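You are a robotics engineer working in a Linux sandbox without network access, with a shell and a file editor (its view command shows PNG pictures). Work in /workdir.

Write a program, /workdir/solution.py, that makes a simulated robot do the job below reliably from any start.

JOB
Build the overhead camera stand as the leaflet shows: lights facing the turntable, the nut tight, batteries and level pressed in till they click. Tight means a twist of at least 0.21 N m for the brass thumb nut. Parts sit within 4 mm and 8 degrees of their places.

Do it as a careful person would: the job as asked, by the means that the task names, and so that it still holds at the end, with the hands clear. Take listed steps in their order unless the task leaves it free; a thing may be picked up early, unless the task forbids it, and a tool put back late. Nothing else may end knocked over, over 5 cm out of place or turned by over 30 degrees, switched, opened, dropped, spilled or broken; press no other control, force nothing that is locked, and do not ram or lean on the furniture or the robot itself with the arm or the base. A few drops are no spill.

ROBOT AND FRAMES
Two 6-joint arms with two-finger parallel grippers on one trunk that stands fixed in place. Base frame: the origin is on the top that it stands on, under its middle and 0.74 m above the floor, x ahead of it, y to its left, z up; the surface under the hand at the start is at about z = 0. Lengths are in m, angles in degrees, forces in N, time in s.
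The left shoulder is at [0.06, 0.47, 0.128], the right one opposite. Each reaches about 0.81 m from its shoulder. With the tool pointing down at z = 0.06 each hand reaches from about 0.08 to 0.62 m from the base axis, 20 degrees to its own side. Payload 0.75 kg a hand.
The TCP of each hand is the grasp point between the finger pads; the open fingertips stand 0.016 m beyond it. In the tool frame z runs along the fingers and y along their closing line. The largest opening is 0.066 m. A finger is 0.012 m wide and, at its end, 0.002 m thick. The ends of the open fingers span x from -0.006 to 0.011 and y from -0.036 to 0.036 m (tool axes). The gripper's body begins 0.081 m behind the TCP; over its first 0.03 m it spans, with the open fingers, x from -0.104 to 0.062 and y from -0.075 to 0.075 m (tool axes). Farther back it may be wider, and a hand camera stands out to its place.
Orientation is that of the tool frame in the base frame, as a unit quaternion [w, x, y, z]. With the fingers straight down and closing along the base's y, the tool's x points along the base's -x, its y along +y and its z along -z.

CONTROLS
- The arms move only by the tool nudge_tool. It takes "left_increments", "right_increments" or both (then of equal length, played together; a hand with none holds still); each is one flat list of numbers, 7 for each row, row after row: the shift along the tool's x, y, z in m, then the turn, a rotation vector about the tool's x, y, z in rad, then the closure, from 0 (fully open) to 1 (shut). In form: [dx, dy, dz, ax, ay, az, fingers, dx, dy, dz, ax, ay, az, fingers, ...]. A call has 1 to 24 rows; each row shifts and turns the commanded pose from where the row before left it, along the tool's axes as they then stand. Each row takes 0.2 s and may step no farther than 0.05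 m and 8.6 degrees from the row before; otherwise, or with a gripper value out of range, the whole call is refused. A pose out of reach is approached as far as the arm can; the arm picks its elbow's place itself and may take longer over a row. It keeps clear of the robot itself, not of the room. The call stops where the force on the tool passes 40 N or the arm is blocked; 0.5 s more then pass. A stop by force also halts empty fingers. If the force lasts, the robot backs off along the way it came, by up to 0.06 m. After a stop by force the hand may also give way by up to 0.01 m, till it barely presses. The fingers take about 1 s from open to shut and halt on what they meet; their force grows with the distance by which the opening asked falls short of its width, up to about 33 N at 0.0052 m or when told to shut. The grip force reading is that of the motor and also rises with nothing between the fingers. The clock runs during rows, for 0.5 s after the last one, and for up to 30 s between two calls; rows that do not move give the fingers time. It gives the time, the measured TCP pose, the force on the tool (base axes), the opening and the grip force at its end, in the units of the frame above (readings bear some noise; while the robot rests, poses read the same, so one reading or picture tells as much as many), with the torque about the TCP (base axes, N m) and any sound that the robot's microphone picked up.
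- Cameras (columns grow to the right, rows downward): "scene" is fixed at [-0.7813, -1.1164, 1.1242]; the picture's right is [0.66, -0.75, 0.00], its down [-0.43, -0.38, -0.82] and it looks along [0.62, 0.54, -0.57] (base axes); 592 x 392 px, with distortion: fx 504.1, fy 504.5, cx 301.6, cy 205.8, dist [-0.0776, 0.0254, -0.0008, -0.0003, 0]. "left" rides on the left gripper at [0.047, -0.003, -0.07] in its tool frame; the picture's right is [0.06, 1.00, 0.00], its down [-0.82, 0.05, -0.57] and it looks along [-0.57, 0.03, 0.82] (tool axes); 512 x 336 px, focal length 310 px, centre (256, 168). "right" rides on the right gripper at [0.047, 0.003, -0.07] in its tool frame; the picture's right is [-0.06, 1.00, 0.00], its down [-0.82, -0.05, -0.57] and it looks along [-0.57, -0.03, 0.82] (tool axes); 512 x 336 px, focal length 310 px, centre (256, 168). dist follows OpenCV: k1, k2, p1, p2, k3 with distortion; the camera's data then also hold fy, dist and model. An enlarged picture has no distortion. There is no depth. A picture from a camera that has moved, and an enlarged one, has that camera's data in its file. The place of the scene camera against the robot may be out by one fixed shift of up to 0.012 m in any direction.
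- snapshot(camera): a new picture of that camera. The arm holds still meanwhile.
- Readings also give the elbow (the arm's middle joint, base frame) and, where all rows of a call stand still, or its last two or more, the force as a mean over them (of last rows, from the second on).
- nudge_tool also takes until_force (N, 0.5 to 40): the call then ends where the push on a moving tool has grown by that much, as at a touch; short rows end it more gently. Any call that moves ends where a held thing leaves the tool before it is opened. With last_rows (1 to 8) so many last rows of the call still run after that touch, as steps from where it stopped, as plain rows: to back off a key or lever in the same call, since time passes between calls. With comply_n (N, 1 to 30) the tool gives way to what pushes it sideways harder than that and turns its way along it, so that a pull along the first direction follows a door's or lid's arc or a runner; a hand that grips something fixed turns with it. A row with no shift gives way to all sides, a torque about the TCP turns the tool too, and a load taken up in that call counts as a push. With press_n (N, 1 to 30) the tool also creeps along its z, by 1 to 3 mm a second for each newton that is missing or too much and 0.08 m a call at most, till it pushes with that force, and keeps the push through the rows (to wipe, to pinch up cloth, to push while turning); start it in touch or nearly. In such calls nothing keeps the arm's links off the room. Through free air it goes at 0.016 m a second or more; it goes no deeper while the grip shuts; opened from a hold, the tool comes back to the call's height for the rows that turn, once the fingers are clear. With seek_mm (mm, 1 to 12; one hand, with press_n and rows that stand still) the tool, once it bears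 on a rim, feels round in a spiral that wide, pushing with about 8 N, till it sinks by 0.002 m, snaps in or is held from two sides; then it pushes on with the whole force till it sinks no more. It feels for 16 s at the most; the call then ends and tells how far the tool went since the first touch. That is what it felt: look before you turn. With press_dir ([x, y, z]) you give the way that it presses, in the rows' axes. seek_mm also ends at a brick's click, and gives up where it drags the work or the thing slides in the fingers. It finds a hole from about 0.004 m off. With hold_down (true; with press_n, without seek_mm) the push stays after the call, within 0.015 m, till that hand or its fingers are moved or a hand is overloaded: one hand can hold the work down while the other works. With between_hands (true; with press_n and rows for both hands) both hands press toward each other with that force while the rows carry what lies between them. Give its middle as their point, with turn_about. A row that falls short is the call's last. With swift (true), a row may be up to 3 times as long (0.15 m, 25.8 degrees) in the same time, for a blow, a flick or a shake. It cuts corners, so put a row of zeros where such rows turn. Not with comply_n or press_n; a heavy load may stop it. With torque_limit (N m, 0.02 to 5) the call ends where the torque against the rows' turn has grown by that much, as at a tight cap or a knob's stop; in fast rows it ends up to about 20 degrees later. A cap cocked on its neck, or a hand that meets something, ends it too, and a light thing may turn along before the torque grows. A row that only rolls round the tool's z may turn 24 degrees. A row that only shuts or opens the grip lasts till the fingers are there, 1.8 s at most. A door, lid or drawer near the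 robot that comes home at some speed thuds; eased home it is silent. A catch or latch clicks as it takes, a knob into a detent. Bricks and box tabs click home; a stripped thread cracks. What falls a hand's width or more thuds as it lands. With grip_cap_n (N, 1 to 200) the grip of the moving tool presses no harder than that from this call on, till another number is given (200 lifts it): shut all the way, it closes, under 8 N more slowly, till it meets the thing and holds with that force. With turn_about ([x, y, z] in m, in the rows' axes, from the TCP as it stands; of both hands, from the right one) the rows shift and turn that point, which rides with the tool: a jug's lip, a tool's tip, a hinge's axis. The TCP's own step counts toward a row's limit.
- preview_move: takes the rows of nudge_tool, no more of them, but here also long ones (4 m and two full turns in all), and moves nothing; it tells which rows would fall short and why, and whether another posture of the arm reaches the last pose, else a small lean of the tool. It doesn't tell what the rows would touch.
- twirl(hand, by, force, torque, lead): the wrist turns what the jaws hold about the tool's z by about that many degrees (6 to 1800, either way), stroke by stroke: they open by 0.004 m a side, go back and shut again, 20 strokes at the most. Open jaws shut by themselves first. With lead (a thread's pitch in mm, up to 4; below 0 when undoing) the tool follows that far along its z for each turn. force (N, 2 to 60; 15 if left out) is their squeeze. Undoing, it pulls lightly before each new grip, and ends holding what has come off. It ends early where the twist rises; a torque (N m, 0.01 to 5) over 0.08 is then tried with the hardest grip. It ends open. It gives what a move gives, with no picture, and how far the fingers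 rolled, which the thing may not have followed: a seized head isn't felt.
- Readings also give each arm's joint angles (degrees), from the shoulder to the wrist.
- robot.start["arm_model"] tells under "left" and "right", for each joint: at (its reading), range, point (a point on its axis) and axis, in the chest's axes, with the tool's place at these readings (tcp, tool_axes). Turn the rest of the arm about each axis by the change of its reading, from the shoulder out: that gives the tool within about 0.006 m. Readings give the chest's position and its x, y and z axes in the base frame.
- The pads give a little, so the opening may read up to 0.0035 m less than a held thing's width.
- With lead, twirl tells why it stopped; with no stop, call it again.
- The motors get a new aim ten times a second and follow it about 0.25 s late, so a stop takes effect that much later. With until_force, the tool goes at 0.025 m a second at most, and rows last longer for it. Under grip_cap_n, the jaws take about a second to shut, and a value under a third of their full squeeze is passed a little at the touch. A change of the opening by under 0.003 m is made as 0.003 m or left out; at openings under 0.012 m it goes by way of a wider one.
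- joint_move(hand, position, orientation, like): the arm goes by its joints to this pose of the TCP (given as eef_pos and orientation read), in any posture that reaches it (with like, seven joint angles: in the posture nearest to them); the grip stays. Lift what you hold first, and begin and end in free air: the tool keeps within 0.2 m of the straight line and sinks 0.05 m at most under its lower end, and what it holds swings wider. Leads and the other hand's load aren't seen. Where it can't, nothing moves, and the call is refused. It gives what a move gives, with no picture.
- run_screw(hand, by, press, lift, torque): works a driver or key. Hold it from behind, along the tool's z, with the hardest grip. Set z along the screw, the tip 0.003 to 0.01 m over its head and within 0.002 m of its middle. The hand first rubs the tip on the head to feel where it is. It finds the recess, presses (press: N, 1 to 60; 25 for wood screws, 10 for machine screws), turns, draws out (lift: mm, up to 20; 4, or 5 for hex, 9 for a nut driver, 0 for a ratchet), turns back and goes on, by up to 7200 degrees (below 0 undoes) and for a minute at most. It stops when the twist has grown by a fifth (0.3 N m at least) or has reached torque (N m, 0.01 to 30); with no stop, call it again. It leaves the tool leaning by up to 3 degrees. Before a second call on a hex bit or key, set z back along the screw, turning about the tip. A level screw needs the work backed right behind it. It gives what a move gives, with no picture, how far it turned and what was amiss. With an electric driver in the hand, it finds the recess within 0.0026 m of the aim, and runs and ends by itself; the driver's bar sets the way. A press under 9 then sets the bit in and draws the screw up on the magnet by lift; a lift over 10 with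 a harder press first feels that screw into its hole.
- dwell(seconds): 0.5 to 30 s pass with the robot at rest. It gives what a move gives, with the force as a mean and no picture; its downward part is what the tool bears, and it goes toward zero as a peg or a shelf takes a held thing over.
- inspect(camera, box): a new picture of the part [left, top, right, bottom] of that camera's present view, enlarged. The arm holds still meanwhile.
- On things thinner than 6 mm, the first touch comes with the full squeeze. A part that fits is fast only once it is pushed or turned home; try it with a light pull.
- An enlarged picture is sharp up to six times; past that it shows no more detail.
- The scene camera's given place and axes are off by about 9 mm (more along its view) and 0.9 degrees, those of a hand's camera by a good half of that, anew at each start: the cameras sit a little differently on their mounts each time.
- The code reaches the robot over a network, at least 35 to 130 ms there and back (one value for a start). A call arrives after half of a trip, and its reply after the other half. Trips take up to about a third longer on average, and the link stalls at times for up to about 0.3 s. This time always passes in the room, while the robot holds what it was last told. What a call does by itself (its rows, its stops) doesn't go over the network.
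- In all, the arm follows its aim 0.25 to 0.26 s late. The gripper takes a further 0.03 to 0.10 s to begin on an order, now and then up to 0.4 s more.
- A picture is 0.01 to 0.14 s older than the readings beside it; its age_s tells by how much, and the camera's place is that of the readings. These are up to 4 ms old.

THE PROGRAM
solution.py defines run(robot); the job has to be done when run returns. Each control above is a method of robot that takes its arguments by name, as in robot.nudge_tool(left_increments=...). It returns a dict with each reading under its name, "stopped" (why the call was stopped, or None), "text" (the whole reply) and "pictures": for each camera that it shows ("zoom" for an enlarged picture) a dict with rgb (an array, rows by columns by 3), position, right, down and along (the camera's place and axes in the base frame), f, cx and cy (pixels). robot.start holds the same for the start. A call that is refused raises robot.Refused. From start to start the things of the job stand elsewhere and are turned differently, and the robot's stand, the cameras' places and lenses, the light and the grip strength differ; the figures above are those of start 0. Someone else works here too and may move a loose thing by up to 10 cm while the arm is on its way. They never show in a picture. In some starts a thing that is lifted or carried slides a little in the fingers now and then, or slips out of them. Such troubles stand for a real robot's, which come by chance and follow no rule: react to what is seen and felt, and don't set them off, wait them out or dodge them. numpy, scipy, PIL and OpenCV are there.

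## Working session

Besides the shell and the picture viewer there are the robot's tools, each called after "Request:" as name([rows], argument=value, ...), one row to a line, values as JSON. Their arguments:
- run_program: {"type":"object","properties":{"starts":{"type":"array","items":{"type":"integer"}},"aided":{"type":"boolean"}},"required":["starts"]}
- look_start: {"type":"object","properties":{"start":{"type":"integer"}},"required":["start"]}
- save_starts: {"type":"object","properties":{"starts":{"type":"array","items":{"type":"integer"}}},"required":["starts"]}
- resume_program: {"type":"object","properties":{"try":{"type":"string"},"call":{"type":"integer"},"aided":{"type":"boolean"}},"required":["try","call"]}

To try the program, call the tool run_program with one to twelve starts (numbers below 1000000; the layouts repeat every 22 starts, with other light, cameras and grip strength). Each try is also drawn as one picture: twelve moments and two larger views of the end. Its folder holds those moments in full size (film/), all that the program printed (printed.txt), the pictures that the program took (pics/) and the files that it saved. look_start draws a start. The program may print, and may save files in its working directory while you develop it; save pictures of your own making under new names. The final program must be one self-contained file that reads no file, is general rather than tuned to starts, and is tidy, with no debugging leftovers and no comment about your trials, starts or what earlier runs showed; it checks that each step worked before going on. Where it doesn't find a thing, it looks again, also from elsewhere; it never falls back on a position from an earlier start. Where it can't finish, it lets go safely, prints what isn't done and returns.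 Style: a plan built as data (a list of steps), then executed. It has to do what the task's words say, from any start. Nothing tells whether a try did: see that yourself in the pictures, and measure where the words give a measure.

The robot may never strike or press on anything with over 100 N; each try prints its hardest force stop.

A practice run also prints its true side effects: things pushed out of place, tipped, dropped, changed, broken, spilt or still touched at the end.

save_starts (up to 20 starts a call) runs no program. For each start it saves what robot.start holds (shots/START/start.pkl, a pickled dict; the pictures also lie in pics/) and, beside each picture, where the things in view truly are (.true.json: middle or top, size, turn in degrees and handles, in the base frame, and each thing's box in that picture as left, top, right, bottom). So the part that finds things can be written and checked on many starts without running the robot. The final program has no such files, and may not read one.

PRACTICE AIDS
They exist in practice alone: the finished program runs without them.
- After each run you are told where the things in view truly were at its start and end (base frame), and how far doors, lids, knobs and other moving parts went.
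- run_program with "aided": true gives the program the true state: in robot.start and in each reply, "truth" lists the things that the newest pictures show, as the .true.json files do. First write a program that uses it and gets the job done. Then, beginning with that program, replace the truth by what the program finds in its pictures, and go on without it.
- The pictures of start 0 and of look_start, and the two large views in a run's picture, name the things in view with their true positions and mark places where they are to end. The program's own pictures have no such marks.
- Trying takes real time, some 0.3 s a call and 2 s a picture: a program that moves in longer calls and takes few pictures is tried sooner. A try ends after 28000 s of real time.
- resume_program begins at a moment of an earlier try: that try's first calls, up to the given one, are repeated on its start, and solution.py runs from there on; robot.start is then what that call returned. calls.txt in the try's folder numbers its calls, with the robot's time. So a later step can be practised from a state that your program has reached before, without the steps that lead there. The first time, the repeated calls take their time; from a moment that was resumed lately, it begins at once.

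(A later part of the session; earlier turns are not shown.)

```bash
cd /workdir; for f in src/*.py; do echo "=== $f"; cat $f; done
```

```text
=== src/a_geometry.py
import itertools
from collections import namedtuple

import cv2
import numpy as np
from scipy.optimize import least_squares
from scipy.spatial import cKDTree
from scipy.spatial.transform import Rotation

# ---------------------------------------------------------------- rigid motions (mm, degrees)

DEG = np.pi / 180
UP = np.array([0.0, 0.0, 1.0])


def unit(v):
    return v / np.maximum(np.linalg.norm(v, axis=-1, keepdims=True), 1e-12)


def grid(*axes):
    """All combinations of the given values, one to a row."""
    return np.stack(np.meshgrid(*axes, indexing="ij"), -1).reshape(-1, len(axes)).astype(float)


def shift(x=0.0, y=0.0, z=0.0):
    pose = np.zeros(np.broadcast(x, y, z).shape + (4, 4)) + np.eye(4)
    pose[..., 0, 3], pose[..., 1, 3], pose[..., 2, 3] = x, y, z
    return pose


def turn(axis, degrees):
    """A turn about the axis 'x', 'y' or 'z'."""
    j, k = {"x": (1, 2), "y": (2, 0), "z": (0, 1)}[axis]
    angle = np.asarray(degrees) * DEG
    pose = np.zeros(angle.shape + (4, 4)) + np.eye(4)
    pose[..., j, j] = pose[..., k, k] = np.cos(angle)
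    pose[..., k, j], pose[..., j, k] = np.sin(angle), -np.sin(angle)
    return pose


def motion(step):
    """The pose for a shift step[:3] and a rotation vector step[3:]."""
    step = np.asarray(step, float)
    pose = shift(*step.T[:3])
    pose[..., :3, :3] = Rotation.from_rotvec(step[..., 3:], degrees=True).as_matrix()
    return pose


def step_of(pose):
    """The inverse of motion()."""
    return np.concatenate([pose[..., :3, 3], Rotation.from_matrix(pose[..., :3, :3]).as_rotvec(degrees=True)], -1)


def inverse(pose):
    back = np.zeros_like(pose) + np.eye(4)
    back[..., :3, :3] = np.swapaxes(pose[..., :3, :3], -1, -2)
    back[..., :3, 3:] = -back[..., :3, :3] @ pose[..., :3, 3:]
    return back


def carry(pose, points):
    offset = pose[..., None, :3, 3] if np.ndim(points) > 1 else pose[..., :3, 3]
    return points @ np.swapaxes(pose[..., :3, :3], -1, -2) + offset


def gap_between(a, b):
    """Distance and angle between poses."""
    step = step_of(inverse(a) @ b)
    return np.linalg.norm(step[..., :3], axis=-1), np.linalg.norm(step[..., 3:], axis=-1)


def heading(pose):
    return np.arctan2(pose[..., 1, 0], pose[..., 0, 0]) / DEG


def lean(pose):
    return np.arccos(np.clip(pose[..., 2, 2], -1, 1)) / DEG


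def adjoint(pose):
    """Maps a small step in a frame's own axes to the same step in the outer frame."""
    rot, (x, y, z) = pose[:3, :3], pose[:3, 3]
    out = np.zeros((6, 6))
    out[:3, :3] = out[3:, 3:] = rot
    out[:3, 3:] = np.array([[0, -z, y], [z, 0, -x], [-y, x, 0]]) @ rot * DEG
    return out
=== src/b_kinematics.py
# ---------------------------------------------------------------- arm kinematics

UPPER_ARM, ELBOW_OFFSET, FOREARM, HAND_LENGTH = 300.0, 60.0, 300.0, 200.0
LINKS = shift(x=[0, 0, ELBOW_OFFSET, 0, 0, 0], z=[0, 0, UPPER_ARM, FOREARM, 0, 0])
DOWN = turn("y", 180)


def pose_from_reading(reading, hand):
    w, x, y, z = reading[hand + "_orientation"]
    pose = shift(*np.array(reading[hand + "_eef_pos"]) * 1000)
    pose[:3, :3] = Rotation.from_quat([x, y, z, w]).as_matrix()
    return pose


class Kinematics:
    """Six joints: waist, shoulder, elbow, forearm roll, wrist pitch and wrist roll."""

    def __init__(self, start, hand):
        model = start["arm_model"][hand]
        self.shoulder = (np.array(start["chest position"]) + model["point"][1]) * 1000
        self.sense = np.array([model["axis"][0][2], 1, 1] * 2)[[0, 1, 2, 3, 4, 0]]
        self.limits = np.array(model["range"])[[0, 1, 3, 4, 5, 6]]

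    def chain(self, joints):
        """The frames after each joint, and last the tool's."""
        pose, frames = shift(*self.shoulder), []
        for link, axis, angle in zip(LINKS, "zyyzyz", np.moveaxis(joints * self.sense, -1, 0)):
            pose = pose @ link @ turn(axis, angle)
            frames.append(pose)
        return frames + [pose @ shift(z=HAND_LENGTH)]

    def forward(self, joints):
        return self.chain(joints)[-1]

    def solve(self, pose):
        """The joints for tool poses, with the elbow up and the wrist bent forward; stretched where out of reach."""
        x, y, z = np.moveaxis(pose[..., :3, 3] - HAND_LENGTH * pose[..., :3, 2] - self.shoulder, -1, 0)
        upper, crook = np.hypot(UPPER_ARM, ELBOW_OFFSET), np.arctan2(ELBOW_OFFSET, UPPER_ARM)
        bend = np.arccos(np.clip((x * x + y * y + z * z - upper ** 2 - FOREARM ** 2) / (2 * upper * FOREARM), -1, 1))
        rise = np.arctan2(np.hypot(x, y), z) - np.arctan2(FOREARM * np.sin(bend), upper + FOREARM * np.cos(bend))
        wrist = inverse(turn("z", np.arctan2(y, x) / DEG) @ turn("y", (rise + bend) / DEG)) @ pose
        angles = [np.arctan2(y, x), rise - crook, bend + crook, np.arctan2(wrist[..., 1, 2], wrist[..., 0, 2]),
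                  np.arccos(np.clip(wrist[..., 2, 2], -1, 1)), np.arctan2(wrist[..., 2, 1], -wrist[..., 2, 0])]
        return np.stack(angles, -1) / DEG * self.sense

    def leeway(self, joints):
        """Degrees left to the nearest joint stop, stretched elbow or straight wrist."""
        low = np.maximum(self.limits[:, 0], [-150, -180, 22, -110, 14, -180])
        high = np.minimum(self.limits[:, 1], [150, 180, 180, 110, 180, 180])
        return np.min(np.minimum(joints - low, high - joints) * [1, 1, 0.5, 1, 0.5, 1], -1)
=== src/c_shapes.py
# ---------------------------------------------------------------- solids and their edges

Edges = namedtuple("Edges", "point along face_a face_b fillet line length")


def join_edges(parts):
    lines = np.cumsum([0] + [e.line.max(initial=-1) + 1 for e in parts])
    parts = [e._replace(line=e.line + first) for e, first in zip(parts, lines)]
    return Edges(*(np.concatenate(field) for field in zip(*parts)))


def pick_edges(edges, keep):
    return Edges(*(field[keep] for field in edges))


def straight_edge(start, end, face_a, face_b, fillet, spacing):
    length = np.linalg.norm(end - start)
    count = int(np.clip(round(length / spacing + 0.013), 3, 120))
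    share = (np.arange(count)[:, None] + 0.5) / count
    ones = np.ones((count, 1))
    return Edges(start + share * (end - start), ones * unit(end - start), ones * face_a, ones * face_b,
                 np.full(count, float(fillet)), np.zeros(count, int), np.full(count, length / count))


class Solid:
    """A convex prism between two outlines, or an upright cylinder, less its holes."""

    def __init__(self, low, high, radius=0.0, holes=(), fillet=0.0):
        self.low, self.high = np.array(low, float), np.array(high, float)
        self.radius, self.holes, self.fillet = radius, holes, fillet
        if radius:
            self.normals = np.array([[0, 0, -1.0], [0, 0, 1.0]])
            self.offsets = np.array([-self.low[2], self.high[2]])
            return
        low, high = self.low, self.high
        ahead = np.roll(low, -1, 0) + np.roll(high, -1, 0) - low - high
        normals = np.vstack([np.cross(ahead, high - low), np.cross(low[1] - low[0], low[2] - low[1]),
                             np.cross(high[1] - high[0], high[2] - high[1])])
        anchors = np.vstack([low, low[:1], high[:1]])
        outward = np.sign(np.sum(normals * (anchors - (low + high).mean(0) / 2), 1))
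        self.normals = unit(normals) * outward[:, None]
        self.offsets = np.sum(self.normals * anchors, 1)

    def outside(self, points):
        """Roughly how far points lie outside, holes not counted; below zero inside."""
        depth = (points @ self.normals.T - self.offsets).max(-1)
        if self.radius:
            depth = np.maximum(depth, np.linalg.norm(points[..., :2] - self.low[:2], axis=-1) - self.radius)
        return depth

    def distance(self, points):
        depth = self.outside(points)
        for hole in self.holes:
            depth = np.maximum(depth, -hole.outside(points))
        return depth

    def span(self, starts, rays):
        """Where rays enter and leave, in ray lengths."""
        rate = rays @ self.normals.T
        rate[np.abs(rate) < 1e-9] = 1e-9
        cross = (self.offsets - starts @ self.normals.T) / rate
        enter, leave = np.where(rate < 0, cross, -9).max(1), np.where(rate > 0, cross, 9).min(1)
        if self.radius:
            off, flat = starts[:, :2] - self.low[:2], rays[:, :2]
            a, b = np.sum(flat * flat, 1) + 1e-9, np.sum(off * flat, 1)
            square = b * b - a * (np.sum(off * off, 1) - self.radius ** 2)
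            root = np.sqrt(np.maximum(square, 0))
            enter = np.maximum(enter, np.where(square > 0, (-b - root) / a, 9))
            leave = np.minimum(leave, (-b + root) / a)
        return enter, leave

    def blocks(self, starts, rays):
        enter, leave = self.span(starts, rays)
        enter, leave = np.maximum(enter, 0), np.minimum(leave, 1)
        blocked = leave > enter + 2e-4
        for hole in self.holes:
            first, last = hole.span(starts, rays)
            blocked &= (first > enter + 2e-4) | (last < leave - 2e-4)
        return blocked

    def edges(self, spacing):
        if self.radius:
            count = 8 * max(3, round(2 * np.pi * self.radius / spacing / 8))
            angle = 2 * np.pi * (np.arange(count) + 0.5) / count
            out = np.c_[np.cos(angle), np.sin(angle), np.zeros(count)]
            return [Edges(end + self.radius * out, np.cross([0, 0, 1], out), out, np.tile(cap, (count, 1)),
                          np.full(count, float(self.fillet)), np.arange(count) * 8 // count,
                          np.full(count, 2 * np.pi * self.radius / count))
                    for end, cap in zip((self.low, self.high), self.normals)]
        found, sides = [], len(self.low)
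        for i in range(sides):
            j = (i + 1) % sides
            for start, end, other in ((self.low[i], self.low[j], sides), (self.high[i], self.high[j], sides + 1),
                                      (self.low[j], self.high[j], j)):
                found.append(straight_edge(start, end, self.normals[i], self.normals[other], self.fillet, spacing))
        return found

    def hole_edges(self, spacing):
        """The rims and inner corners of the holes."""
        found = []
        for hole in self.holes:
            low, high = hole.low.copy(), hole.high.copy()
            low[..., 2] = np.maximum(low[..., 2], self.low[..., 2].min())
            high[..., 2] = np.minimum(high[..., 2], self.high[..., 2].max())
            found += Solid(low, high, hole.radius).edges(spacing)
        return found

    def flanks(self, eye, spacing):
        """A cylinder's two outline edges as seen from eye."""
        off = np.r_[eye[:2] - self.low[:2], 0]
        away = np.linalg.norm(off)
        if away < 1.05 * self.radius:
            return []
        cos = self.radius / away
        outs = [cos * off / away + side * np.sqrt(1 - cos ** 2) * np.cross([0, 0, 1], off / away) for side in (-1, 1)]
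        return [straight_edge(self.low + self.radius * out, self.high + self.radius * out, out, out, 0, spacing)
                for out in outs]


def prism(outline, z, at=(0, 0), yaw=0, **more):
    place = shift(*at) @ turn("z", yaw)
    return Solid(*(carry(place, np.c_[outline, np.full(len(outline), level)]) for level in z), **more)


def box(wide, deep, z, **more):
    return prism(np.array([[-1, -1], [1, -1], [1, 1], [-1, 1]]) * [wide / 2, deep / 2], z, **more)


def taper(low, high, **more):
    """A solid between two level rectangles, each given as (x from, x to, y from, y to, z)."""
    return Solid(*([[x0, y0, z], [x1, y0, z], [x1, y1, z], [x0, y1, z]] for x0, x1, y0, y1, z in (low, high)), **more)


def cylinder(diameter, z, at=(0, 0), **more):
    return Solid([*at, z[0]], [*at, z[1]], diameter / 2, **more)


def pocket(block, wide, deep, z, lead_in=0.0, **place):
    """Solids for block(z, holes) with an open-topped pocket whose mouth is chamfered by lead_in."""
    low, floor, top = z
    hole = box(wide, deep, (floor, top + 9), **place)
    if not lead_in:
        return [block((low, top), [hole])]
    throat = box(wide, deep, (top - lead_in, top), **place)
    mouth = box(wide + 2 * lead_in, deep + 2 * lead_in, (top - lead_in, top), **place)
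    return [block((low, top - lead_in), [hole]), block((top - lead_in, top), [Solid(throat.low, mouth.high)])]


def socket(wide, deep, wall, z, lead_in=0.0, **place):
    """A pocket with walls round it, from z[0] up to z[-1]."""
    def block(span, holes):
        return box(wide + 2 * wall, deep + 2 * wall, span, holes=holes, **place)
    return pocket(block, wide, deep, (z[0], z[-2], z[-1]), lead_in, **place)


def ring_mark(diameter, z, at=(0, 0)):
    """A circle that shows on a top face."""
    edges = cylinder(diameter, (z - 1, z), at).edges(1.0)[1]
    return edges._replace(face_a=edges.face_b)


class Shape:
    """A union of solids, with the points of its true edges."""

    def __init__(self, *solids, spacing=1.0, marks=()):
        self.solids, self.spacing = solids, spacing
        self.candidates = join_edges([e for s in solids for e in s.edges(spacing) + s.hole_edges(spacing)])
        self.edges = self.true_edges(self.candidates)
        if marks:
            self.edges = join_edges([self.edges, *marks])
        self.low, self.high = self.candidates.point.min(0), self.candidates.point.max(0)
        self.middle, self.reach = (self.low + self.high) / 2, np.linalg.norm(self.high - self.low) / 2
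        self.corners = np.array(list(itertools.product(*zip(self.low, self.high))))

    def distance(self, points):
        return np.min([s.distance(points) for s in self.solids], 0)

    def true_edges(self, edges):
        """Keeps the points where the union has a corner, and gives them that corner's outward faces."""
        angle = np.arange(24) * 15 * DEG
        first, second = edges.face_a, np.cross(edges.along, edges.face_a)

        def around(by):
            return first * np.cos(by)[..., None] + second * np.sin(by)[..., None]

        filled = np.array([self.distance(edges.point + 0.15 * around(a + 7.5 * DEG)) < 0 for a in angle]).T
        begins, ends = filled & ~np.roll(filled, 1, 1), ~filled & np.roll(filled, 1, 1)
        edges = edges._replace(face_a=around(angle[begins.argmax(1)] - 90 * DEG),
                               face_b=around(angle[ends.argmax(1)] + 90 * DEG),
                               fillet=np.where(filled.sum(1) < 8, edges.fillet, 0))
        keep = (begins.sum(1) == 1) & (np.abs(filled.sum(1) - 12) > 1)
        keep[cKDTree(edges.point).query_pairs(0.02, output_type="ndarray")[:, 1]] = False
        return pick_edges(edges, keep)

    def facing(self, eye):
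        """The edges that face eye, moved to where their rounding makes them appear, and which are outlines."""
        edges = join_edges([self.edges] + [e for s in self.solids if s.radius for e in s.flanks(eye, self.spacing)])
        ray = unit(eye - edges.point)
        sees_a, sees_b = np.sum(ray * edges.face_a, 1) > -1e-6, np.sum(ray * edges.face_b, 1) > -1e-6
        outline = (sees_a != sees_b) | (np.sum(edges.face_a * edges.face_b, 1) > 0.999)
        out = edges.face_a + edges.face_b
        across = unit(np.cross(ray, edges.along))
        across *= np.sign(np.sum(across * out, 1))[:, None]
        surface = np.where(outline[:, None], across, unit(out))
        shown = edges.point + edges.fillet[:, None] * (surface - out)
        return edges, shown, outline, sees_a | sees_b

    def blocks(self, starts, rays):
        blocked = np.zeros(len(starts), bool)
        share = np.clip(np.sum((self.middle - starts) * rays, 1) / np.sum(rays * rays, 1), 0, 1)
        near = np.linalg.norm(starts + share[:, None] * rays - self.middle, axis=1) < self.reach
        if near.any():
            blocked[near] = np.any([s.blocks(starts[near], rays[near]) for s in self.solids], 0)
        return blocked
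=== src/e_vision.py
# ---------------------------------------------------------------- pictures and model fitting

DIRECTIONS = 12


class Picture:
    """An undistorted picture; told is the camera's pose as the robot gives it."""

    def __init__(self, data):
        self.rgb = np.asarray(data["rgb"])
        self.f, self.centre = data["f"], np.array([data["cx"], data["cy"]]) - 0.5
        self.size = np.array(self.rgb.shape[1::-1])
        self.told = shift(*np.array(data["position"]) * 1000)
        self.told[:3, :3] = Rotation.from_matrix(np.c_[data["right"], data["down"], data["along"]]).as_matrix()
        self.smooth = cv2.GaussianBlur(16 * np.sqrt(self.rgb.astype(np.float32) + 12), (0, 0), 0.7)
        self._distances = None

    def project(self, points):
        return self.centre + self.f * points[..., :2] / np.maximum(points[..., 2:], 1)

    def rays(self, pixels):
        return np.concatenate([(pixels - self.centre) / self.f, np.ones(pixels.shape[:-1] + (1,))], -1)

    def shows(self, pixels, margin=0):
        return np.all((pixels >= margin) & (pixels <= self.size - 1 - margin), -1)

    def colours(self, pixels):
        """The smoothed colours at pixels of shape (rows, columns, 2)."""
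        return cv2.remap(self.smooth, pixels.astype(np.float32), None, cv2.INTER_CUBIC, borderMode=cv2.BORDER_REPLICATE)

    def distances(self):
        """For each direction of an edge's normal, every pixel's distance from the nearest such edge."""
        if self._distances is None:
            soft = cv2.GaussianBlur(self.smooth, (0, 0), 0.9)
            dx, dy = cv2.Scharr(soft, -1, 1, 0), cv2.Scharr(soft, -1, 0, 1)
            xx, xy, yy = (dx * dx).mean(2), (dx * dy).mean(2), (dy * dy).mean(2)
            angle, steep = 0.5 * np.arctan2(2 * xy, xx - yy), np.sqrt(xx + yy)
            noise = max(np.percentile(steep, 35), 5)
            thin = cv2.Canny((steep * np.cos(angle)).astype(np.int16), (steep * np.sin(angle)).astype(np.int16),
                             2.5 * noise, 4.5 * noise, L2gradient=True) > 0
            off = [np.abs((angle * DIRECTIONS / np.pi - k + DIRECTIONS / 2) % DIRECTIONS - DIRECTIONS / 2)
                   for k in range(DIRECTIONS)]
            self._distances = np.array([cv2.distanceTransform((~(thin & (o < 1.3))).astype(np.uint8), cv2.DIST_L2, 3)
                                        for o in off])
        return self._distances


class Frame:
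    """A pose to be estimated, with its doubt beforehand: spreads or a covariance, in its own axes."""

    def __init__(self, pose, doubt=None):
        self.pose, self.expected = pose.copy(), pose.copy()
        self.free = doubt is not None
        if self.free:
            doubt = np.asarray(doubt, float)
            self.doubt = np.diag(np.maximum(doubt, 1e-3) ** 2) if doubt.ndim == 1 else doubt
            self.cov = self.doubt


Trace = namedtuple("Trace", "point along pixel normal weight line outline index")


class Sighting:
    """A shape at a frame, as one picture shows it from the frame eye. One that isn't fitted only hides others."""

    def __init__(self, picture, shape, frame, eye, fitted=True):
        self.picture, self.shape, self.frame, self.eye, self.fitted = picture, shape, frame, eye, fitted
        self.trace, self.support, self.seen = None, 0.0, 0.0

    def pose(self):
        return inverse(self.eye.pose) @ self.frame.pose

    def find_trace(self, others=()):
        """Works out which of the shape's edge points show in the picture."""
        pose, picture = self.pose(), self.picture
        eye = inverse(pose)[:3, 3]
        edges, shown, outline, faces = self.shape.facing(eye)
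        ahead = carry(pose, shown)
        index = np.flatnonzero(faces & (ahead[:, 2] > 15) & picture.shows(picture.project(ahead), 3))
        starts = edges.point[index] + 0.12 * (edges.face_a + edges.face_b)[index]
        hidden = self.shape.blocks(starts, eye - starts)
        for other in others:
            if other is not self and other.picture is picture:
                back = inverse(other.pose())
                starts_there = carry(back @ pose, starts + 0.3 * unit(eye - starts))
                hidden |= other.shape.blocks(starts_there, back[:3, 3] - starts_there)
        index = index[~hidden]
        pixel = picture.project(ahead[index])
        run = 10 * (picture.project(carry(pose, shown[index] + 0.1 * edges.along[index])) - pixel)
        normal = unit(run)[:, ::-1] * [1, -1]
        weight = np.linalg.norm(run, axis=1) * edges.length[index]
        line, outline = edges.line[index], outline[index]
        if len(index) > 1:
            a, b = cKDTree(pixel).query_pairs(np.clip(np.median(weight), 3.0, 8.0), output_type="ndarray").T
            crowded = ((line[a] != line[b]) & (np.abs(np.sum(normal[a] * normal[b], 1)) > 0.95)
                       & (np.abs(np.sum((pixel[a] - pixel[b]) * normal[a], 1)) < 2.6)
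                       & (np.linalg.norm(shown[index[a]] - shown[index[b]], axis=1) > 1.2 * self.shape.spacing))
            close = np.zeros(len(index), bool)
            close[a[crowded]] = close[b[crowded]] = True
            weight = weight * np.where(close, np.where(outline, 0.3, 0.1), 1)
        self.trace = Trace(shown[index], edges.along[index], pixel, normal, weight, line, outline, index)
        return self.trace

    def match(self, radius):
        """For each traced point, how far along its normal the picture's edge lies, and how clear that edge is."""
        trace = self.trace
        pixel = self.picture.project(carry(self.pose(), trace.point))
        reach = int(radius * 2) + 4
        across = np.arange(-reach, reach + 1) / 2
        centres = pixel[:, None] + across[:, None] * trace.normal[:, None]
        side = (trace.normal[:, ::-1] * [1, -1] * np.clip(trace.weight, 0.5, 6)[:, None] / 3)[:, None]
        profile = sum(self.picture.colours(centres + k * side) for k in (-1, 0, 1)) / 3
        slope = profile[:, 2:] - profile[:, :-2]
        total, count = slope.copy(), np.ones(len(slope))
        for k in range(1, int(np.clip(5 / np.median(trace.weight), 1, 4)) + 1):
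            joined = (trace.line[k:] == trace.line[:-k]) & (trace.index[k:] - trace.index[:-k] == k)
            total[k:] += slope[:-k] * joined[:, None, None]
            total[:-k] += slope[k:] * joined[:, None, None]
            count[k:] += joined
            count[:-k] += joined
        steep = np.sqrt(np.mean(total ** 2, 2)) / count[:, None]
        before, here, after = steep[:, :-2], steep[:, 1:-1], steep[:, 2:]
        offset = across[2:-2] + 0.25 * (before - after) / np.minimum(before - 2 * here + after, -1e-6)
        clear = np.where((here >= before) & (here > after), here ** 2 / (here ** 2 + 1.2 ** 2), 0)
        best = np.argmax(clear * np.sqrt(here) * np.exp(-2 * (across[2:-2] / radius) ** 2), 1)
        rows = np.arange(len(best))
        return np.clip(offset[rows, best], -radius - 1, radius + 1), clear[rows, best]

    def slopes(self):
        """How each traced point moves along its normal with the frame's and the eye's six coordinates."""
        pose, trace = self.pose(), self.trace
        ahead = carry(pose, trace.point)
        push = np.c_[trace.normal, -np.sum(trace.normal * ahead[:, :2], 1) / ahead[:, 2]] * self.picture.f / ahead[:, 2:]
        own = push @ pose[:3, :3]
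        return np.c_[own, np.cross(trace.point, own) * DEG], -np.c_[push, np.cross(ahead, push) * DEG]

    def weights(self, offset, clear, tolerance):
        """Inverse variances of the matches; the points of one edge count for little more than one."""
        trace = self.trace
        weight = trace.weight * clear * np.where(trace.outline, 1, 0.6) / (1 + (offset / tolerance) ** 2) ** 2
        length = np.bincount(trace.line, trace.weight)[trace.line]
        spread = np.hypot(0.25, 0.08 * self.picture.f / carry(self.pose(), trace.point)[:, 2])
        return weight / (20 + length / 2) / spread ** 2

    def likeness(self, poses, blur):
        """For poses in the camera's frame, the length of traced edge that lies on like edges of the picture."""
        trace, picture = self.trace, self.picture
        some = slice(None, None, max(1, len(trace.point) // 220))
        pixel = picture.project(np.einsum("kij,nj->kni", poses[:, :3, :3], trace.point[some], optimize=True)
                                + poses[:, None, :3, 3])
        way = np.round(np.arctan2(trace.normal[some, 1], trace.normal[some, 0]) * DIRECTIONS / np.pi).astype(int)
        column, row = np.clip(np.round(pixel), 0, picture.size - 1).astype(int).transpose(2, 0, 1)
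        near = 1 / (1 + (picture.distances()[way % DIRECTIONS, row, column] / blur) ** 2)
        return np.where(picture.shows(pixel), near, 0.2) @ trace.weight[some] * some.step


def search(frame, sightings, tries=700):
    """Moves one frame, within its doubt, to where the pictures' edges agree best with the shapes."""
    rng = np.random.default_rng(0)
    mine = [s for s in sightings if s.fitted and frame in (s.frame, s.eye) and len(s.find_trace(sightings).point) > 3]
    if not mine:
        return
    root = np.linalg.cholesky(frame.doubt)
    sway = max(np.sqrt(np.average(np.sum((s.slopes()[s.eye is frame] @ root) ** 2, 1), weights=s.trace.weight))
               for s in mine)
    length = sum(s.trace.weight.sum() for s in mine)
    home = np.linalg.solve(root, step_of(inverse(frame.expected) @ frame.pose))
    guesses, width = np.vstack([home, 1.3 * rng.standard_normal((3 * tries, 6))]), 0.6
    while True:
        blur, poses = max(1.2, 0.5 * width * sway), frame.expected @ motion(guesses @ root.T)
        score = -0.003 * length * np.sum(guesses ** 2, 1)
        for s in mine:
            score += s.likeness(inverse(poses) @ s.frame.pose if s.eye is frame else inverse(s.eye.pose) @ poses, blur)
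        order = np.argsort(-score)
        if width * sway < 1.0:
            frame.pose = poses[order[0]]
            return
        elite, width = guesses[order[:tries // 14]], 0.6 * width
        parents = elite[rng.integers(len(elite), size=(3, tries))]
        mixed = parents[0] + rng.uniform(0, 0.7, (tries, 1)) * (parents[1] - parents[2])
        guesses = np.vstack([elite, mixed + 0.6 * width * rng.standard_normal((tries, 6))])


def refine(sightings, radii=(5, 4, 3, 2.5, 2, 2)):
    """Adjusts all free frames together so that the shapes' edges lie on the pictures' edges."""
    fitted = [s for s in sightings if s.fitted]
    frames = list(dict.fromkeys(f for s in fitted for f in (s.eye, s.frame) if f.free))
    place = {frame: slice(6 * i, 6 * i + 6) for i, frame in enumerate(frames)}
    for round_, radius in enumerate(radii):
        normal, pull = np.zeros((6 * len(frames),) * 2), np.zeros(6 * len(frames))
        for frame, at in place.items():
            normal[at, at] = np.linalg.inv(frame.doubt)
            pull[at] = normal[at, at] @ step_of(inverse(frame.pose) @ frame.expected)
        for s in fitted:
            if round_ in (0, len(radii) // 2):
                s.find_trace(sightings)
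            s.seen, s.support = s.trace.weight.sum(), 0.0
            if len(s.trace.point) < 4:
                continue
            offset, clear = s.match(radius)
            s.support = np.average(clear / (1 + (offset / 1.2) ** 4), weights=s.trace.weight)
            weight, slope = s.weights(offset, clear, 0.6 * radius), np.zeros((len(offset), len(pull)))
            for frame, block in zip((s.frame, s.eye), s.slopes()):
                if frame in place:
                    slope[:, place[frame]] = block
            normal += slope.T @ (slope * weight[:, None])
            pull += slope.T @ (weight * offset)
        cov = np.linalg.inv(normal)
        for frame, at in place.items():
            frame.pose, frame.cov = frame.pose @ motion((cov @ pull)[at]), cov[at, at]
```

```bash
cd /workdir; for f in tools/core.py tools/ba.py tools/dev1.py tools/montage.py solution.py /tmp/t11.py; do echo "=== $f"; cat $f; done
```

```text
=== tools/core.py
"""dev: load src modules (a..upto) into one namespace"""
import glob, os, pickle, sys, json
import numpy as np, cv2
from PIL import Image
np.set_printoptions(precision=2,suppress=True,linewidth=200)
for _f in sorted(glob.glob('/workdir/src/[a-z]_*.py')):
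    exec(compile(open(_f).read(),_f,'exec'),globals())
def overlay(pic, sightings, scale=2, gamma=0.6, crop=None):
    im=(255*(pic.rgb/255.)**gamma).astype(np.uint8)
    im=cv2.resize(im,None,fx=scale,fy=scale,interpolation=cv2.INTER_CUBIC)
    cols=[(255,0,0),(0,255,0),(0,120,255),(255,255,0),(255,0,255),(0,255,255)]
    k=0
    for s in sightings:
        if s.picture is not pic or not s.fitted: continue
        t=s.find_trace(sightings)
        for u,v in t.pixel:
            x,y=int((u+.5)*scale),int((v+.5)*scale)
            im[y:y+1,x:x+1]=cols[k%6]
            if scale>=2: im[y:y+2,x:x+2]=cols[k%6]
        k+=1
    return im
def sheet(ims,out,cols=3,labels=None,scale=1.0):
    h=max(i.shape[0] for i in ims); w=max(i.shape[1] for i in ims)
    M=np.zeros((h*((len(ims)+cols-1)//cols),w*cols,3),np.uint8)
    for k,i in enumerate(ims):
        i=np.ascontiguousarray(i).copy()
        if labels: cv2.putText(i,str(labels[k]),(4,16),cv2.FONT_HERSHEY_SIMPLEX,0.5,(255,255,0),1,cv2.LINE_AA)
        M[(k//cols)*h:(k//cols)*h+i.shape[0],(k%cols)*w:(k%cols)*w+i.shape[1]]=i
    if scale!=1: M=cv2.resize(M,None,fx=scale,fy=scale,interpolation=cv2.INTER_AREA)
    Image.fromarray(M).save(out if '/' in out else '/workdir/pics/'+out)
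=== tools/ba.py
import sys; sys.path.insert(0,'/workdir/tools')
from core import *
def finger_masks(pic):
    # crude: two big wedges in the camera frame (dev only)
    out=[]
    for poly in ([[150,92],[156,135],[60,340],[-10,340],[-10,135]],[[336,105],[328,145],[410,340],[520,340],[520,165]],[[145,108],[156,150],[60,340],[-10,340],[-10,160]],[[370,92],[358,130],[470,340],[520,340],[520,110]]):
        r=np.c_[(np.array(poly)-[256,168])/310.3,np.ones(len(poly))]
        h=cv2.convexHull(r[:,:2].astype(np.float32))[:,0]; r=np.c_[h,np.ones(len(h))]
        out.append(Solid(r*20,r*21))
    return Shape(*out,spacing=10)
MASK=finger_masks(None)
def views(run,tags=None,idx=None):
    d=pickle.load(open(f'/workdir/runs/{run}/shots.pkl','rb'))
    return [(i,s,Picture(s['pic'])) for i,s in enumerate(d['shots']) if (tags is None or s['tag'] in tags) and (idx is None or i in idx)]
def bundle(build,params,free,groups,rounds=(6,5,4,3,3,2,2,2),sig=3.0,verbose=True):
    """groups: list of lists of Sightings (each group shares an eye); fitted sightings with .model=True use build(params)"""
    params=dict(params); p0=dict(params)
    for radius in rounds:
        sh=build(**params); alt=[build(**{**params,k:params[k]+1e-3}) for k in free]
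        frames=list(dict.fromkeys(f for g in groups for s in g if s.fitted for f in (s.eye,s.frame) if f is not None and f.free))
        n=len(free); N=np.zeros((n+6*len(frames),)*2); b=np.zeros(len(N))
        at={f:slice(n+6*i,n+6*i+6) for i,f in enumerate(frames)}
        for i,k in enumerate(free): N[i,i]=1/sig**2; b[i]=(p0[k]-params[k])/sig**2
        for f,a in at.items(): N[a,a]=np.linalg.inv(f.doubt); b[a]=N[a,a]@step_of(inverse(f.pose)@f.expected)
        sup=[]
        for g in groups:
            for s in g:
                if getattr(s,'model',False): s.shape=sh
            for s in g:
                if not s.fitted: continue
                t=s.find_trace(g)
                if len(t.point)<5: continue
                off,clear=s.match(radius); w=s.weights(off,clear,0.6*radius)
                sup.append(np.average(clear/(1+(off/1.2)**4),weights=t.weight))
                J=np.zeros((len(off),len(N))); sl=s.slopes()
                for f,blk in zip((s.frame,s.eye),sl):
                    if f in at: J[:,at[f]]=blk
                if getattr(s,'model',False):
                    eye=inverse(s.pose())[:3,3]; base=sh.facing(eye)[1]
                    for i,a in enumerate(alt):
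                        q=a.facing(eye)[1]
                        if q.shape==base.shape: J[:,i]=np.sum(sl[0][:,:3]*(q-base)[t.index],1)/1e-3
                N+=J.T@(J*w[:,None]); b+=J.T@(w*off)
        C=np.linalg.inv(N); x=C@b
        for i,k in enumerate(free): params[k]+=x[i]
        for f,a in at.items(): f.pose=f.pose@motion(x[a]); f.cov=C[a,a]
    sh=build(**params)
    for g in groups:
        for s in g:
            if getattr(s,'model',False): s.shape=sh
    if verbose:
        print(' '.join(f'{k}={params[k]:.2f}±{np.sqrt(C[i,i]):.2f}' for i,k in enumerate(free))); print('support',np.array(sup))
    return params
def setup(shape,vs,pose,doubt=(12,12,8,2,2,1.5),others=(),zoomonly=False):
    groups=[]; body=Frame(pose)
    for i,s,p in vs:
        if s['box'] is None or not groups:
            eye=Frame(p.told,doubt); groups.append([])
        else:
            eye=groups[-1][0].eye
        m=Sighting(p,shape,body,eye); m.model=True
        groups[-1]+=[m,Sighting(p,MASK,Frame(np.eye(4)),Frame(np.eye(4)),False)]+[Sighting(p,sh,Frame(T),eye,False) for sh,T in others]
    for g in groups:
        search(g[0].eye,[s for s in g if s.picture is g[0].picture]); refine([s for s in g if s.picture is g[0].picture]); 
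        if len(g)>2+len(others):
            e=g[0].eye; keep=(e.expected,e.doubt); e.expected=e.pose.copy(); e.doubt=np.diag([1.5,1.5,3,.5,.5,1])**2; search(e,g); e.expected,e.doubt=keep; refine(g)
    return groups
def show(groups,out,zoom=True,cols=3,scale=1,n=9):
    ims=[overlay(s.picture,g,scale) for g in groups for s in g if getattr(s,'model',False) and (zoom is None or (s.picture.f>320)==zoom)]
    sheet(ims[:n],out,cols)
=== tools/dev1.py
import sys; sys.path.insert(0,'/workdir/tools')
from core import *
CAM={'left':motion([48.3,-3,-69,-28.05,-26.5,83.7]),'right':motion([47.2,2.9,-69.6,-26.87,-28.53,90.27])}
class Dev:
    def __init__(s,robot):
        s.robot=robot; s.last=robot.start; s.cmd={h:pose_from_reading(robot.start,h) for h in('left','right')}; s.grip={'left':0,'right':0}
        s.K={h:Kinematics(robot.start,h) for h in s.cmd}
        s.shots=[]; s.calls=[]; s.logf=open('log.txt','w')
    def log(s,*a): print(*a,file=s.logf,flush=True)
    def send(s,h,poses,grip=None,tag='',**k):
        if grip is not None: s.grip[h]=grip
        for i in range(0,len(poses),24):
            rows=[]
            for T in poses[i:i+24]:
                st=step_of(inverse(s.cmd[h])@T); rows+=[*(st[:3]/1000),*(st[3:]*DEG),s.grip[h]]; s.cmd[h]=T
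            r=s.last=s.robot.nudge_tool(**{h+'_increments':[float(x) for x in rows]},**k)
            s.calls.append(dict(tag=tag,hand=h,cmd=s.cmd[h].copy(),reading={k:v for k,v in r.items() if k!='pictures'}))
            if r['stopped'] or gap_between(s.cmd[h],pose_from_reading(r,h))[0]>15:
                s.log('stopped',r['text']); s.cmd[h]=pose_from_reading(r,h); return r
        return r
    def jmove(s,h,T,rest=2,**k):
        K=s.K[h]; q0=K.solve(s.cmd[h]); q1=K.solve(T)
        if K.leeway(q1)<2: s.log('unreachable',h,T[:3,3],q1); return None
        n=1
        while True:
            P=[s.cmd[h]]+[K.forward(q0+(q1-q0)*i/n) for i in range(1,n+1)]
            g=np.array([gap_between(a,b) for a,b in zip(P,P[1:])]).max(0)
            if g[0]<40 and g[1]<8.3: break
            n+=1
        return s.send(h,P[1:]+[P[-1]]*rest,**k)
    def shot(s,cam,box=None,tag=''):
        if box is None: r=s.robot.snapshot(camera=cam); pic=r['pictures'][cam]
        else: r=s.robot.inspect(camera=cam,box=[int(x) for x in box]); pic=r['pictures']['zoom']
        s.shots.append(dict(tag=tag,cam=cam,box=box,pic=dict(pic),cmd=s.cmd.get(cam),reading={k:v for k,v in s.last.items() if k!='pictures'},truth=r.get('truth')))
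        return Picture(pic)
    def save(s): pickle.dump(dict(shots=s.shots,calls=s.calls,start=dict(s.robot.start)),open('shots.pkl','wb'))
def viewpose(P,yaw,pitch,dist,roll=0):
    return shift(*P)@turn('z',yaw)@DOWN@turn('y',pitch)@turn('x',roll)@shift(*-(np.array([47,0,-70])+dist*np.array([-0.33,0,0.944])))
def base0(z0=3,z1=11,py=-27.5,pd=10,ph=17,pt=6,ph2=19,sx=125,sw=12.75,st=2.85,sh=36,cy=77.5,cw=20.65,ct=2.95,ch=61,lx=72,ly=52.5,la=35,lw=61.9,ld=5.1,lt=2.95,lh=25,c=1.5,W=299.4,D=204.4,f=0.3):
    return Shape(box(W,D,(z0,z1),fillet=f),cylinder(pd,(z1,ph),at=(0,py)),
      *[s for k in(-1,1) for s in socket(sw,sw,st,(z1,sh),c,at=(k*sx,py))],*socket(cw,cw,ct,(z1,ch),c,at=(0,cy)),
      *[s for k in(-1,1) for s in socket(lw,ld,lt,(z1,lh),c,at=(k*lx,ly),yaw=-k*la)],spacing=1.5,marks=[ring_mark(pt,ph2,(0,py))])
=== tools/montage.py
import sys, numpy as np
from PIL import Image, ImageDraw
def montage(paths, out, cols=3, scale=1.0, labels=None):
    ims=[Image.open(p).convert('RGB') if isinstance(p,str) else Image.fromarray(p) for p in paths]
    w=max(i.width for i in ims); h=max(i.height for i in ims)
    w2,h2=int(w*scale),int(h*scale)
    rows=(len(ims)+cols-1)//cols
    M=Image.new('RGB',(w2*cols,h2*rows))
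    for k,i in enumerate(ims):
        j=i.resize((int(i.width*scale),int(i.height*scale)),Image.LANCZOS)
        d=ImageDraw.Draw(j); d.text((3,3),labels[k] if labels else (paths[k][-30:] if isinstance(paths[k],str) else str(k)),fill=(255,255,0))
        M.paste(j,((k%cols)*w2,(k//cols)*h2))
    M.save(out)
if __name__=='__main__':
    montage(sys.argv[4:],sys.argv[1],int(sys.argv[2]),float(sys.argv[3]))
=== solution.py
import sys; sys.path.insert(0,'/workdir/tools')
from dev1 import *
import time
def cal_views(K,h,B,q0,n=7):
    rng=np.random.default_rng(0); C=[]
    for i in range(6000):
        T=viewpose(B,rng.uniform(-180,180),rng.uniform(-70,50),rng.uniform(330,560),rng.uniform(-45,45)); q=K.solve(T)
        if K.leeway(q)<8: continue
        P=carry(T,np.array([[0,0,16],[-104,0,-81],[62,0,-81],[0,75,-81],[0,-75,-81.]]))
        c=(T@CAM[h])[:3,3]
        if P[:,2].min()>320 and P[:,0].min()>90 and P[:,0].max()<520 and unit(c-B)[2]>0.68 and abs(q[3])<60: C.append(q)
    C=np.array(C); sc=np.array([1,1,1,.7,1,.25]); pick=[C[np.argmin(np.linalg.norm((C-q0)*sc,axis=1))]]
    while len(pick)<n: pick.append(C[np.argmax(np.min([np.linalg.norm((C-p)*sc,axis=1) for p in pick],0))])
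    return sorted(pick,key=lambda q:-q[5])
def run(robot):
    D=Dev(robot); t0=time.time()
    for h in ('left','right'):
        T=D.cmd[h].copy(); T[2,3]=max(T[2,3],330); T[:3,:3]=(T@turn('y',-20))[:3,:3]
        D.jmove(h,T,rest=0)
    for h in ('left','right'):
        K=D.K[h]; D.jmove(h,K.forward(np.array([0,-30,100,0,80,0.])),rest=0)
    base=[t for t in robot.start['truth'] if t['name']=='stand base'][0]; B=np.array(base['centre'])*1000; B[2]=10
    for h in ('left','right'):
        K=D.K[h]
        for w in (-50,-20,10,40,68,95):
            D.jmove(h,K.forward(np.array([w,-38,100,0,72,168.])),rest=0); D.shot(h,tag='survey')
        for q in cal_views(K,h,B,K.solve(D.cmd[h])):
            D.log(h,q); D.jmove(h,K.forward(q),rest=0); D.shot(h,tag='cal')
        D.jmove(h,K.forward(np.array([0,-30,100,0,80,0.])),rest=0)
    D.log('survey done',time.time()-t0,D.last['t'])
    r=robot.snapshot(camera='left'); D.log([k for k in r]); 
    # servo test
    h='right'; K=D.K[h]
    def jsend(qs,tag): 
        r=D.send(h,[K.forward(q) for q in qs],tag=tag); return K.solve(pose_from_reading(r,h)),pose_from_reading(r,h)
    targets=[shift(300,-250,240)@turn('z',30)@DOWN,shift(330,-50,250)@turn('z',70)@DOWN@turn('y',-25)]
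    for T in targets:
        q=K.solve(T); D.jmove(h,T); D.log('target',q,K.leeway(q))
        b=K.solve(shift(z=15)@T)-q; D.log('up',b); b=np.where(b<0,-1,1)*np.maximum(np.abs(b),1.5)
        for name,prof in (('v1',[1,1,.5,0]),('v2',[1,1,.75,.5,.25,0]),('v4',[1,1,.5,.2,.05,0]),('v5',[1,1,0])):
            bias=np.zeros(6)
            for it in range(5):
                m,P=jsend([q+bias+b*f for f in prof],name)
                D.log(name,it,'bias',bias,'err',m-q,'tip',carry(P,np.array([0,0,40.]))-carry(T,np.array([0,0,40.])))
                bias+=(q-m)*(1 if it==0 else .6)
            q2=K.solve(shift(z=-6)@T); m,P=jsend([(q+q2)/2+bias,q2+bias],'down')
            D.log(name,'down6 from rest',m-q2,'tip',carry(P,np.array([0,0,40.]))-carry(T,np.array([0,0,40.])))
            m,P=jsend([q2+bias+b*f for f in prof],name)
            D.log(name,'down6 redo',m-q2,'tip',carry(P,np.array([0,0,40.]))-carry(T,np.array([0,0,40.])))
        for name,prof in (('d1',[1,-.8,.6,-.45,.3,-.2,.1,0]),('d2',[1,-1,.85,-.7,.6,-.5,.42,-.35,.28,-.2,.1,0])):
            bias=np.zeros(6)
            for it in range(4):
                m,P=jsend([q+bias+np.sign(b)*1.5*f for f in prof],name)
                D.log(name,it,'bias',bias,'err',m-q,'tip',carry(P,np.array([0,0,40.]))-carry(T,np.array([0,0,40.])))
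                bias+=(q-m)*(1 if it==0 else .6)
    D.log('servo done',time.time()-t0,D.last['t'])
    D.jmove('right',shift(300,-120,330)@DOWN@turn('y',0))
    D.jmove('left',shift(290,110,390)@turn('z',-90)@DOWN@turn('y',-50))
    for a in (0,45,90,135):
        D.jmove('right',shift(300,-120,300)@turn('z',a)@DOWN); D.shot('left',tag='hand')
    D.save(); print('real',time.time()-t0,'sim',D.last['t'])
=== /tmp/t11.py
import sys; sys.path.insert(0,'/workdir/tools')
from dev1 import *
import time
def finger(side):
    cuts=[(-20,20,6,24,-81),(-29,29,6,24,-54),(-17.8,17.87,4.4,21.2,-30),(-1.24,8.5,-.1,1.9,15.6)]
    cuts=[(a,b,side*c,side*e,z) for a,b,c,e,z in cuts]
    return Shape(*map(taper,cuts,cuts[1:]))
FING={k:finger(k) for k in(1,-1)}
BASE=base0()
res={}
for k in (0,3,16):
    d=pickle.load(open(f'runs/008_start{k}/shots.pkl','rb')); st=d['start']
    tb=[t for t in st['truth'] if t['name']=='stand base'][0]; B0=shift(tb['centre'][0]*1000,tb['centre'][1]*1000)@turn('z',tb['yaw'])
    K={h:Kinematics(st,h) for h in('left','right')}
    told={h:inverse(pose_from_reading(st,h))@Picture(st['pictures'][h]).told for h in K}
    M={};fixes=[]
    for h in K:
        eye=Frame(told[h],(4,4,4,.6,.6,.6)); S=[]
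        for s in [s for s in d['shots'] if s['cam']==h and s['tag']=='survey'][2:5]:
            p=Picture(s['pic']); g=s['reading'][h+'_finger_gap']*1000
            S+=[Sighting(p,FING[j],Frame(shift(y=j*g/2)),eye) for j in(1,-1)]
        t=time.time(); search(eye,S[:2]); refine(S); M[h]=eye
        print(k,h,'mount',step_of(inverse(told[h])@eye.pose),np.sqrt(np.diag(eye.cov)),np.array([s.support for s in S]),round(time.time()-t,2))
    x=np.zeros(28)
    def pred(x,h,q):
        o=12*(h=='right'); return K[h].forward(q+x[o:o+6])@M[h].pose@motion(x[o+6:o+12])
    def resid(x):
        B=B0@motion([x[24],x[25],x[26],0,0,x[27]])
        r=[x[0:6]/2.5,x[12:18]/2.5,x[24:]/[40,40,1,5]]
        for h,o in(('left',6),('right',18)): r.append(np.linalg.solve(np.linalg.cholesky(M[h].cov+np.diag([.3,.3,.3,.2,.2,.2])**2),x[o:o+6]))
        for h,q,rel,W in fixes: r.append(W@step_of(inverse(B@rel)@pred(x,h,q)))
        return np.concatenate(r)
    for s in [s for s in d['shots'] if s['tag']=='cal']:
        h=s['cam']; p=Picture(s['pic']); q=K[h].solve(p.told@inverse(told[h])); B=B0@motion([x[24],x[25],x[26],0,0,x[27]])
        n=sum(f[0]==h for f in fixes); E=pred(x,h,q)
        eye=Frame(E,np.array([12,12,12,2.5,2.5,2.5])/(1+min(n,2)*.6)); g=s['reading'][h+'_finger_gap']*1000
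        S=[Sighting(p,BASE,Frame(B),eye)]+[Sighting(p,FING[j],Frame(shift(y=j*g/2)),Frame(M[h].pose),False) for j in(1,-1)]
        t=time.time(); search(eye,S); refine(S); t1=time.time()
        if S[0].support>.6:
            fixes.append((h,q,inverse(B)@eye.pose,np.linalg.inv(np.linalg.cholesky(eye.cov+np.diag([.4,.4,.4,.07,.07,.07])**2))))
            x=least_squares(resid,x,loss='soft_l1').x
        print(h,'sup %.2f seen %d'%(S[0].support,S[0].seen),'innov',step_of(inverse(E)@eye.pose),'sd',np.sqrt(np.diag(eye.cov)),'%.2f %.2f'%(t1-t,time.time()-t1))
    B=B0@motion([x[24],x[25],x[26],0,0,x[27]])
    print('x',x); print('rms',np.sqrt(np.mean([step_of(inverse(B@rel)@pred(x,h,q))**2 for h,q,rel,W in fixes],0)))
    res[k]=dict(B=B,eyes=[pred(x,s['cam'],K[s['cam']].solve(Picture(s['pic']).told@inverse(told[s['cam']]))) for s in d['shots']],mount={h:M[h].pose for h in K})
pickle.dump(res,open('/tmp/cal8.pkl','wb'))
```

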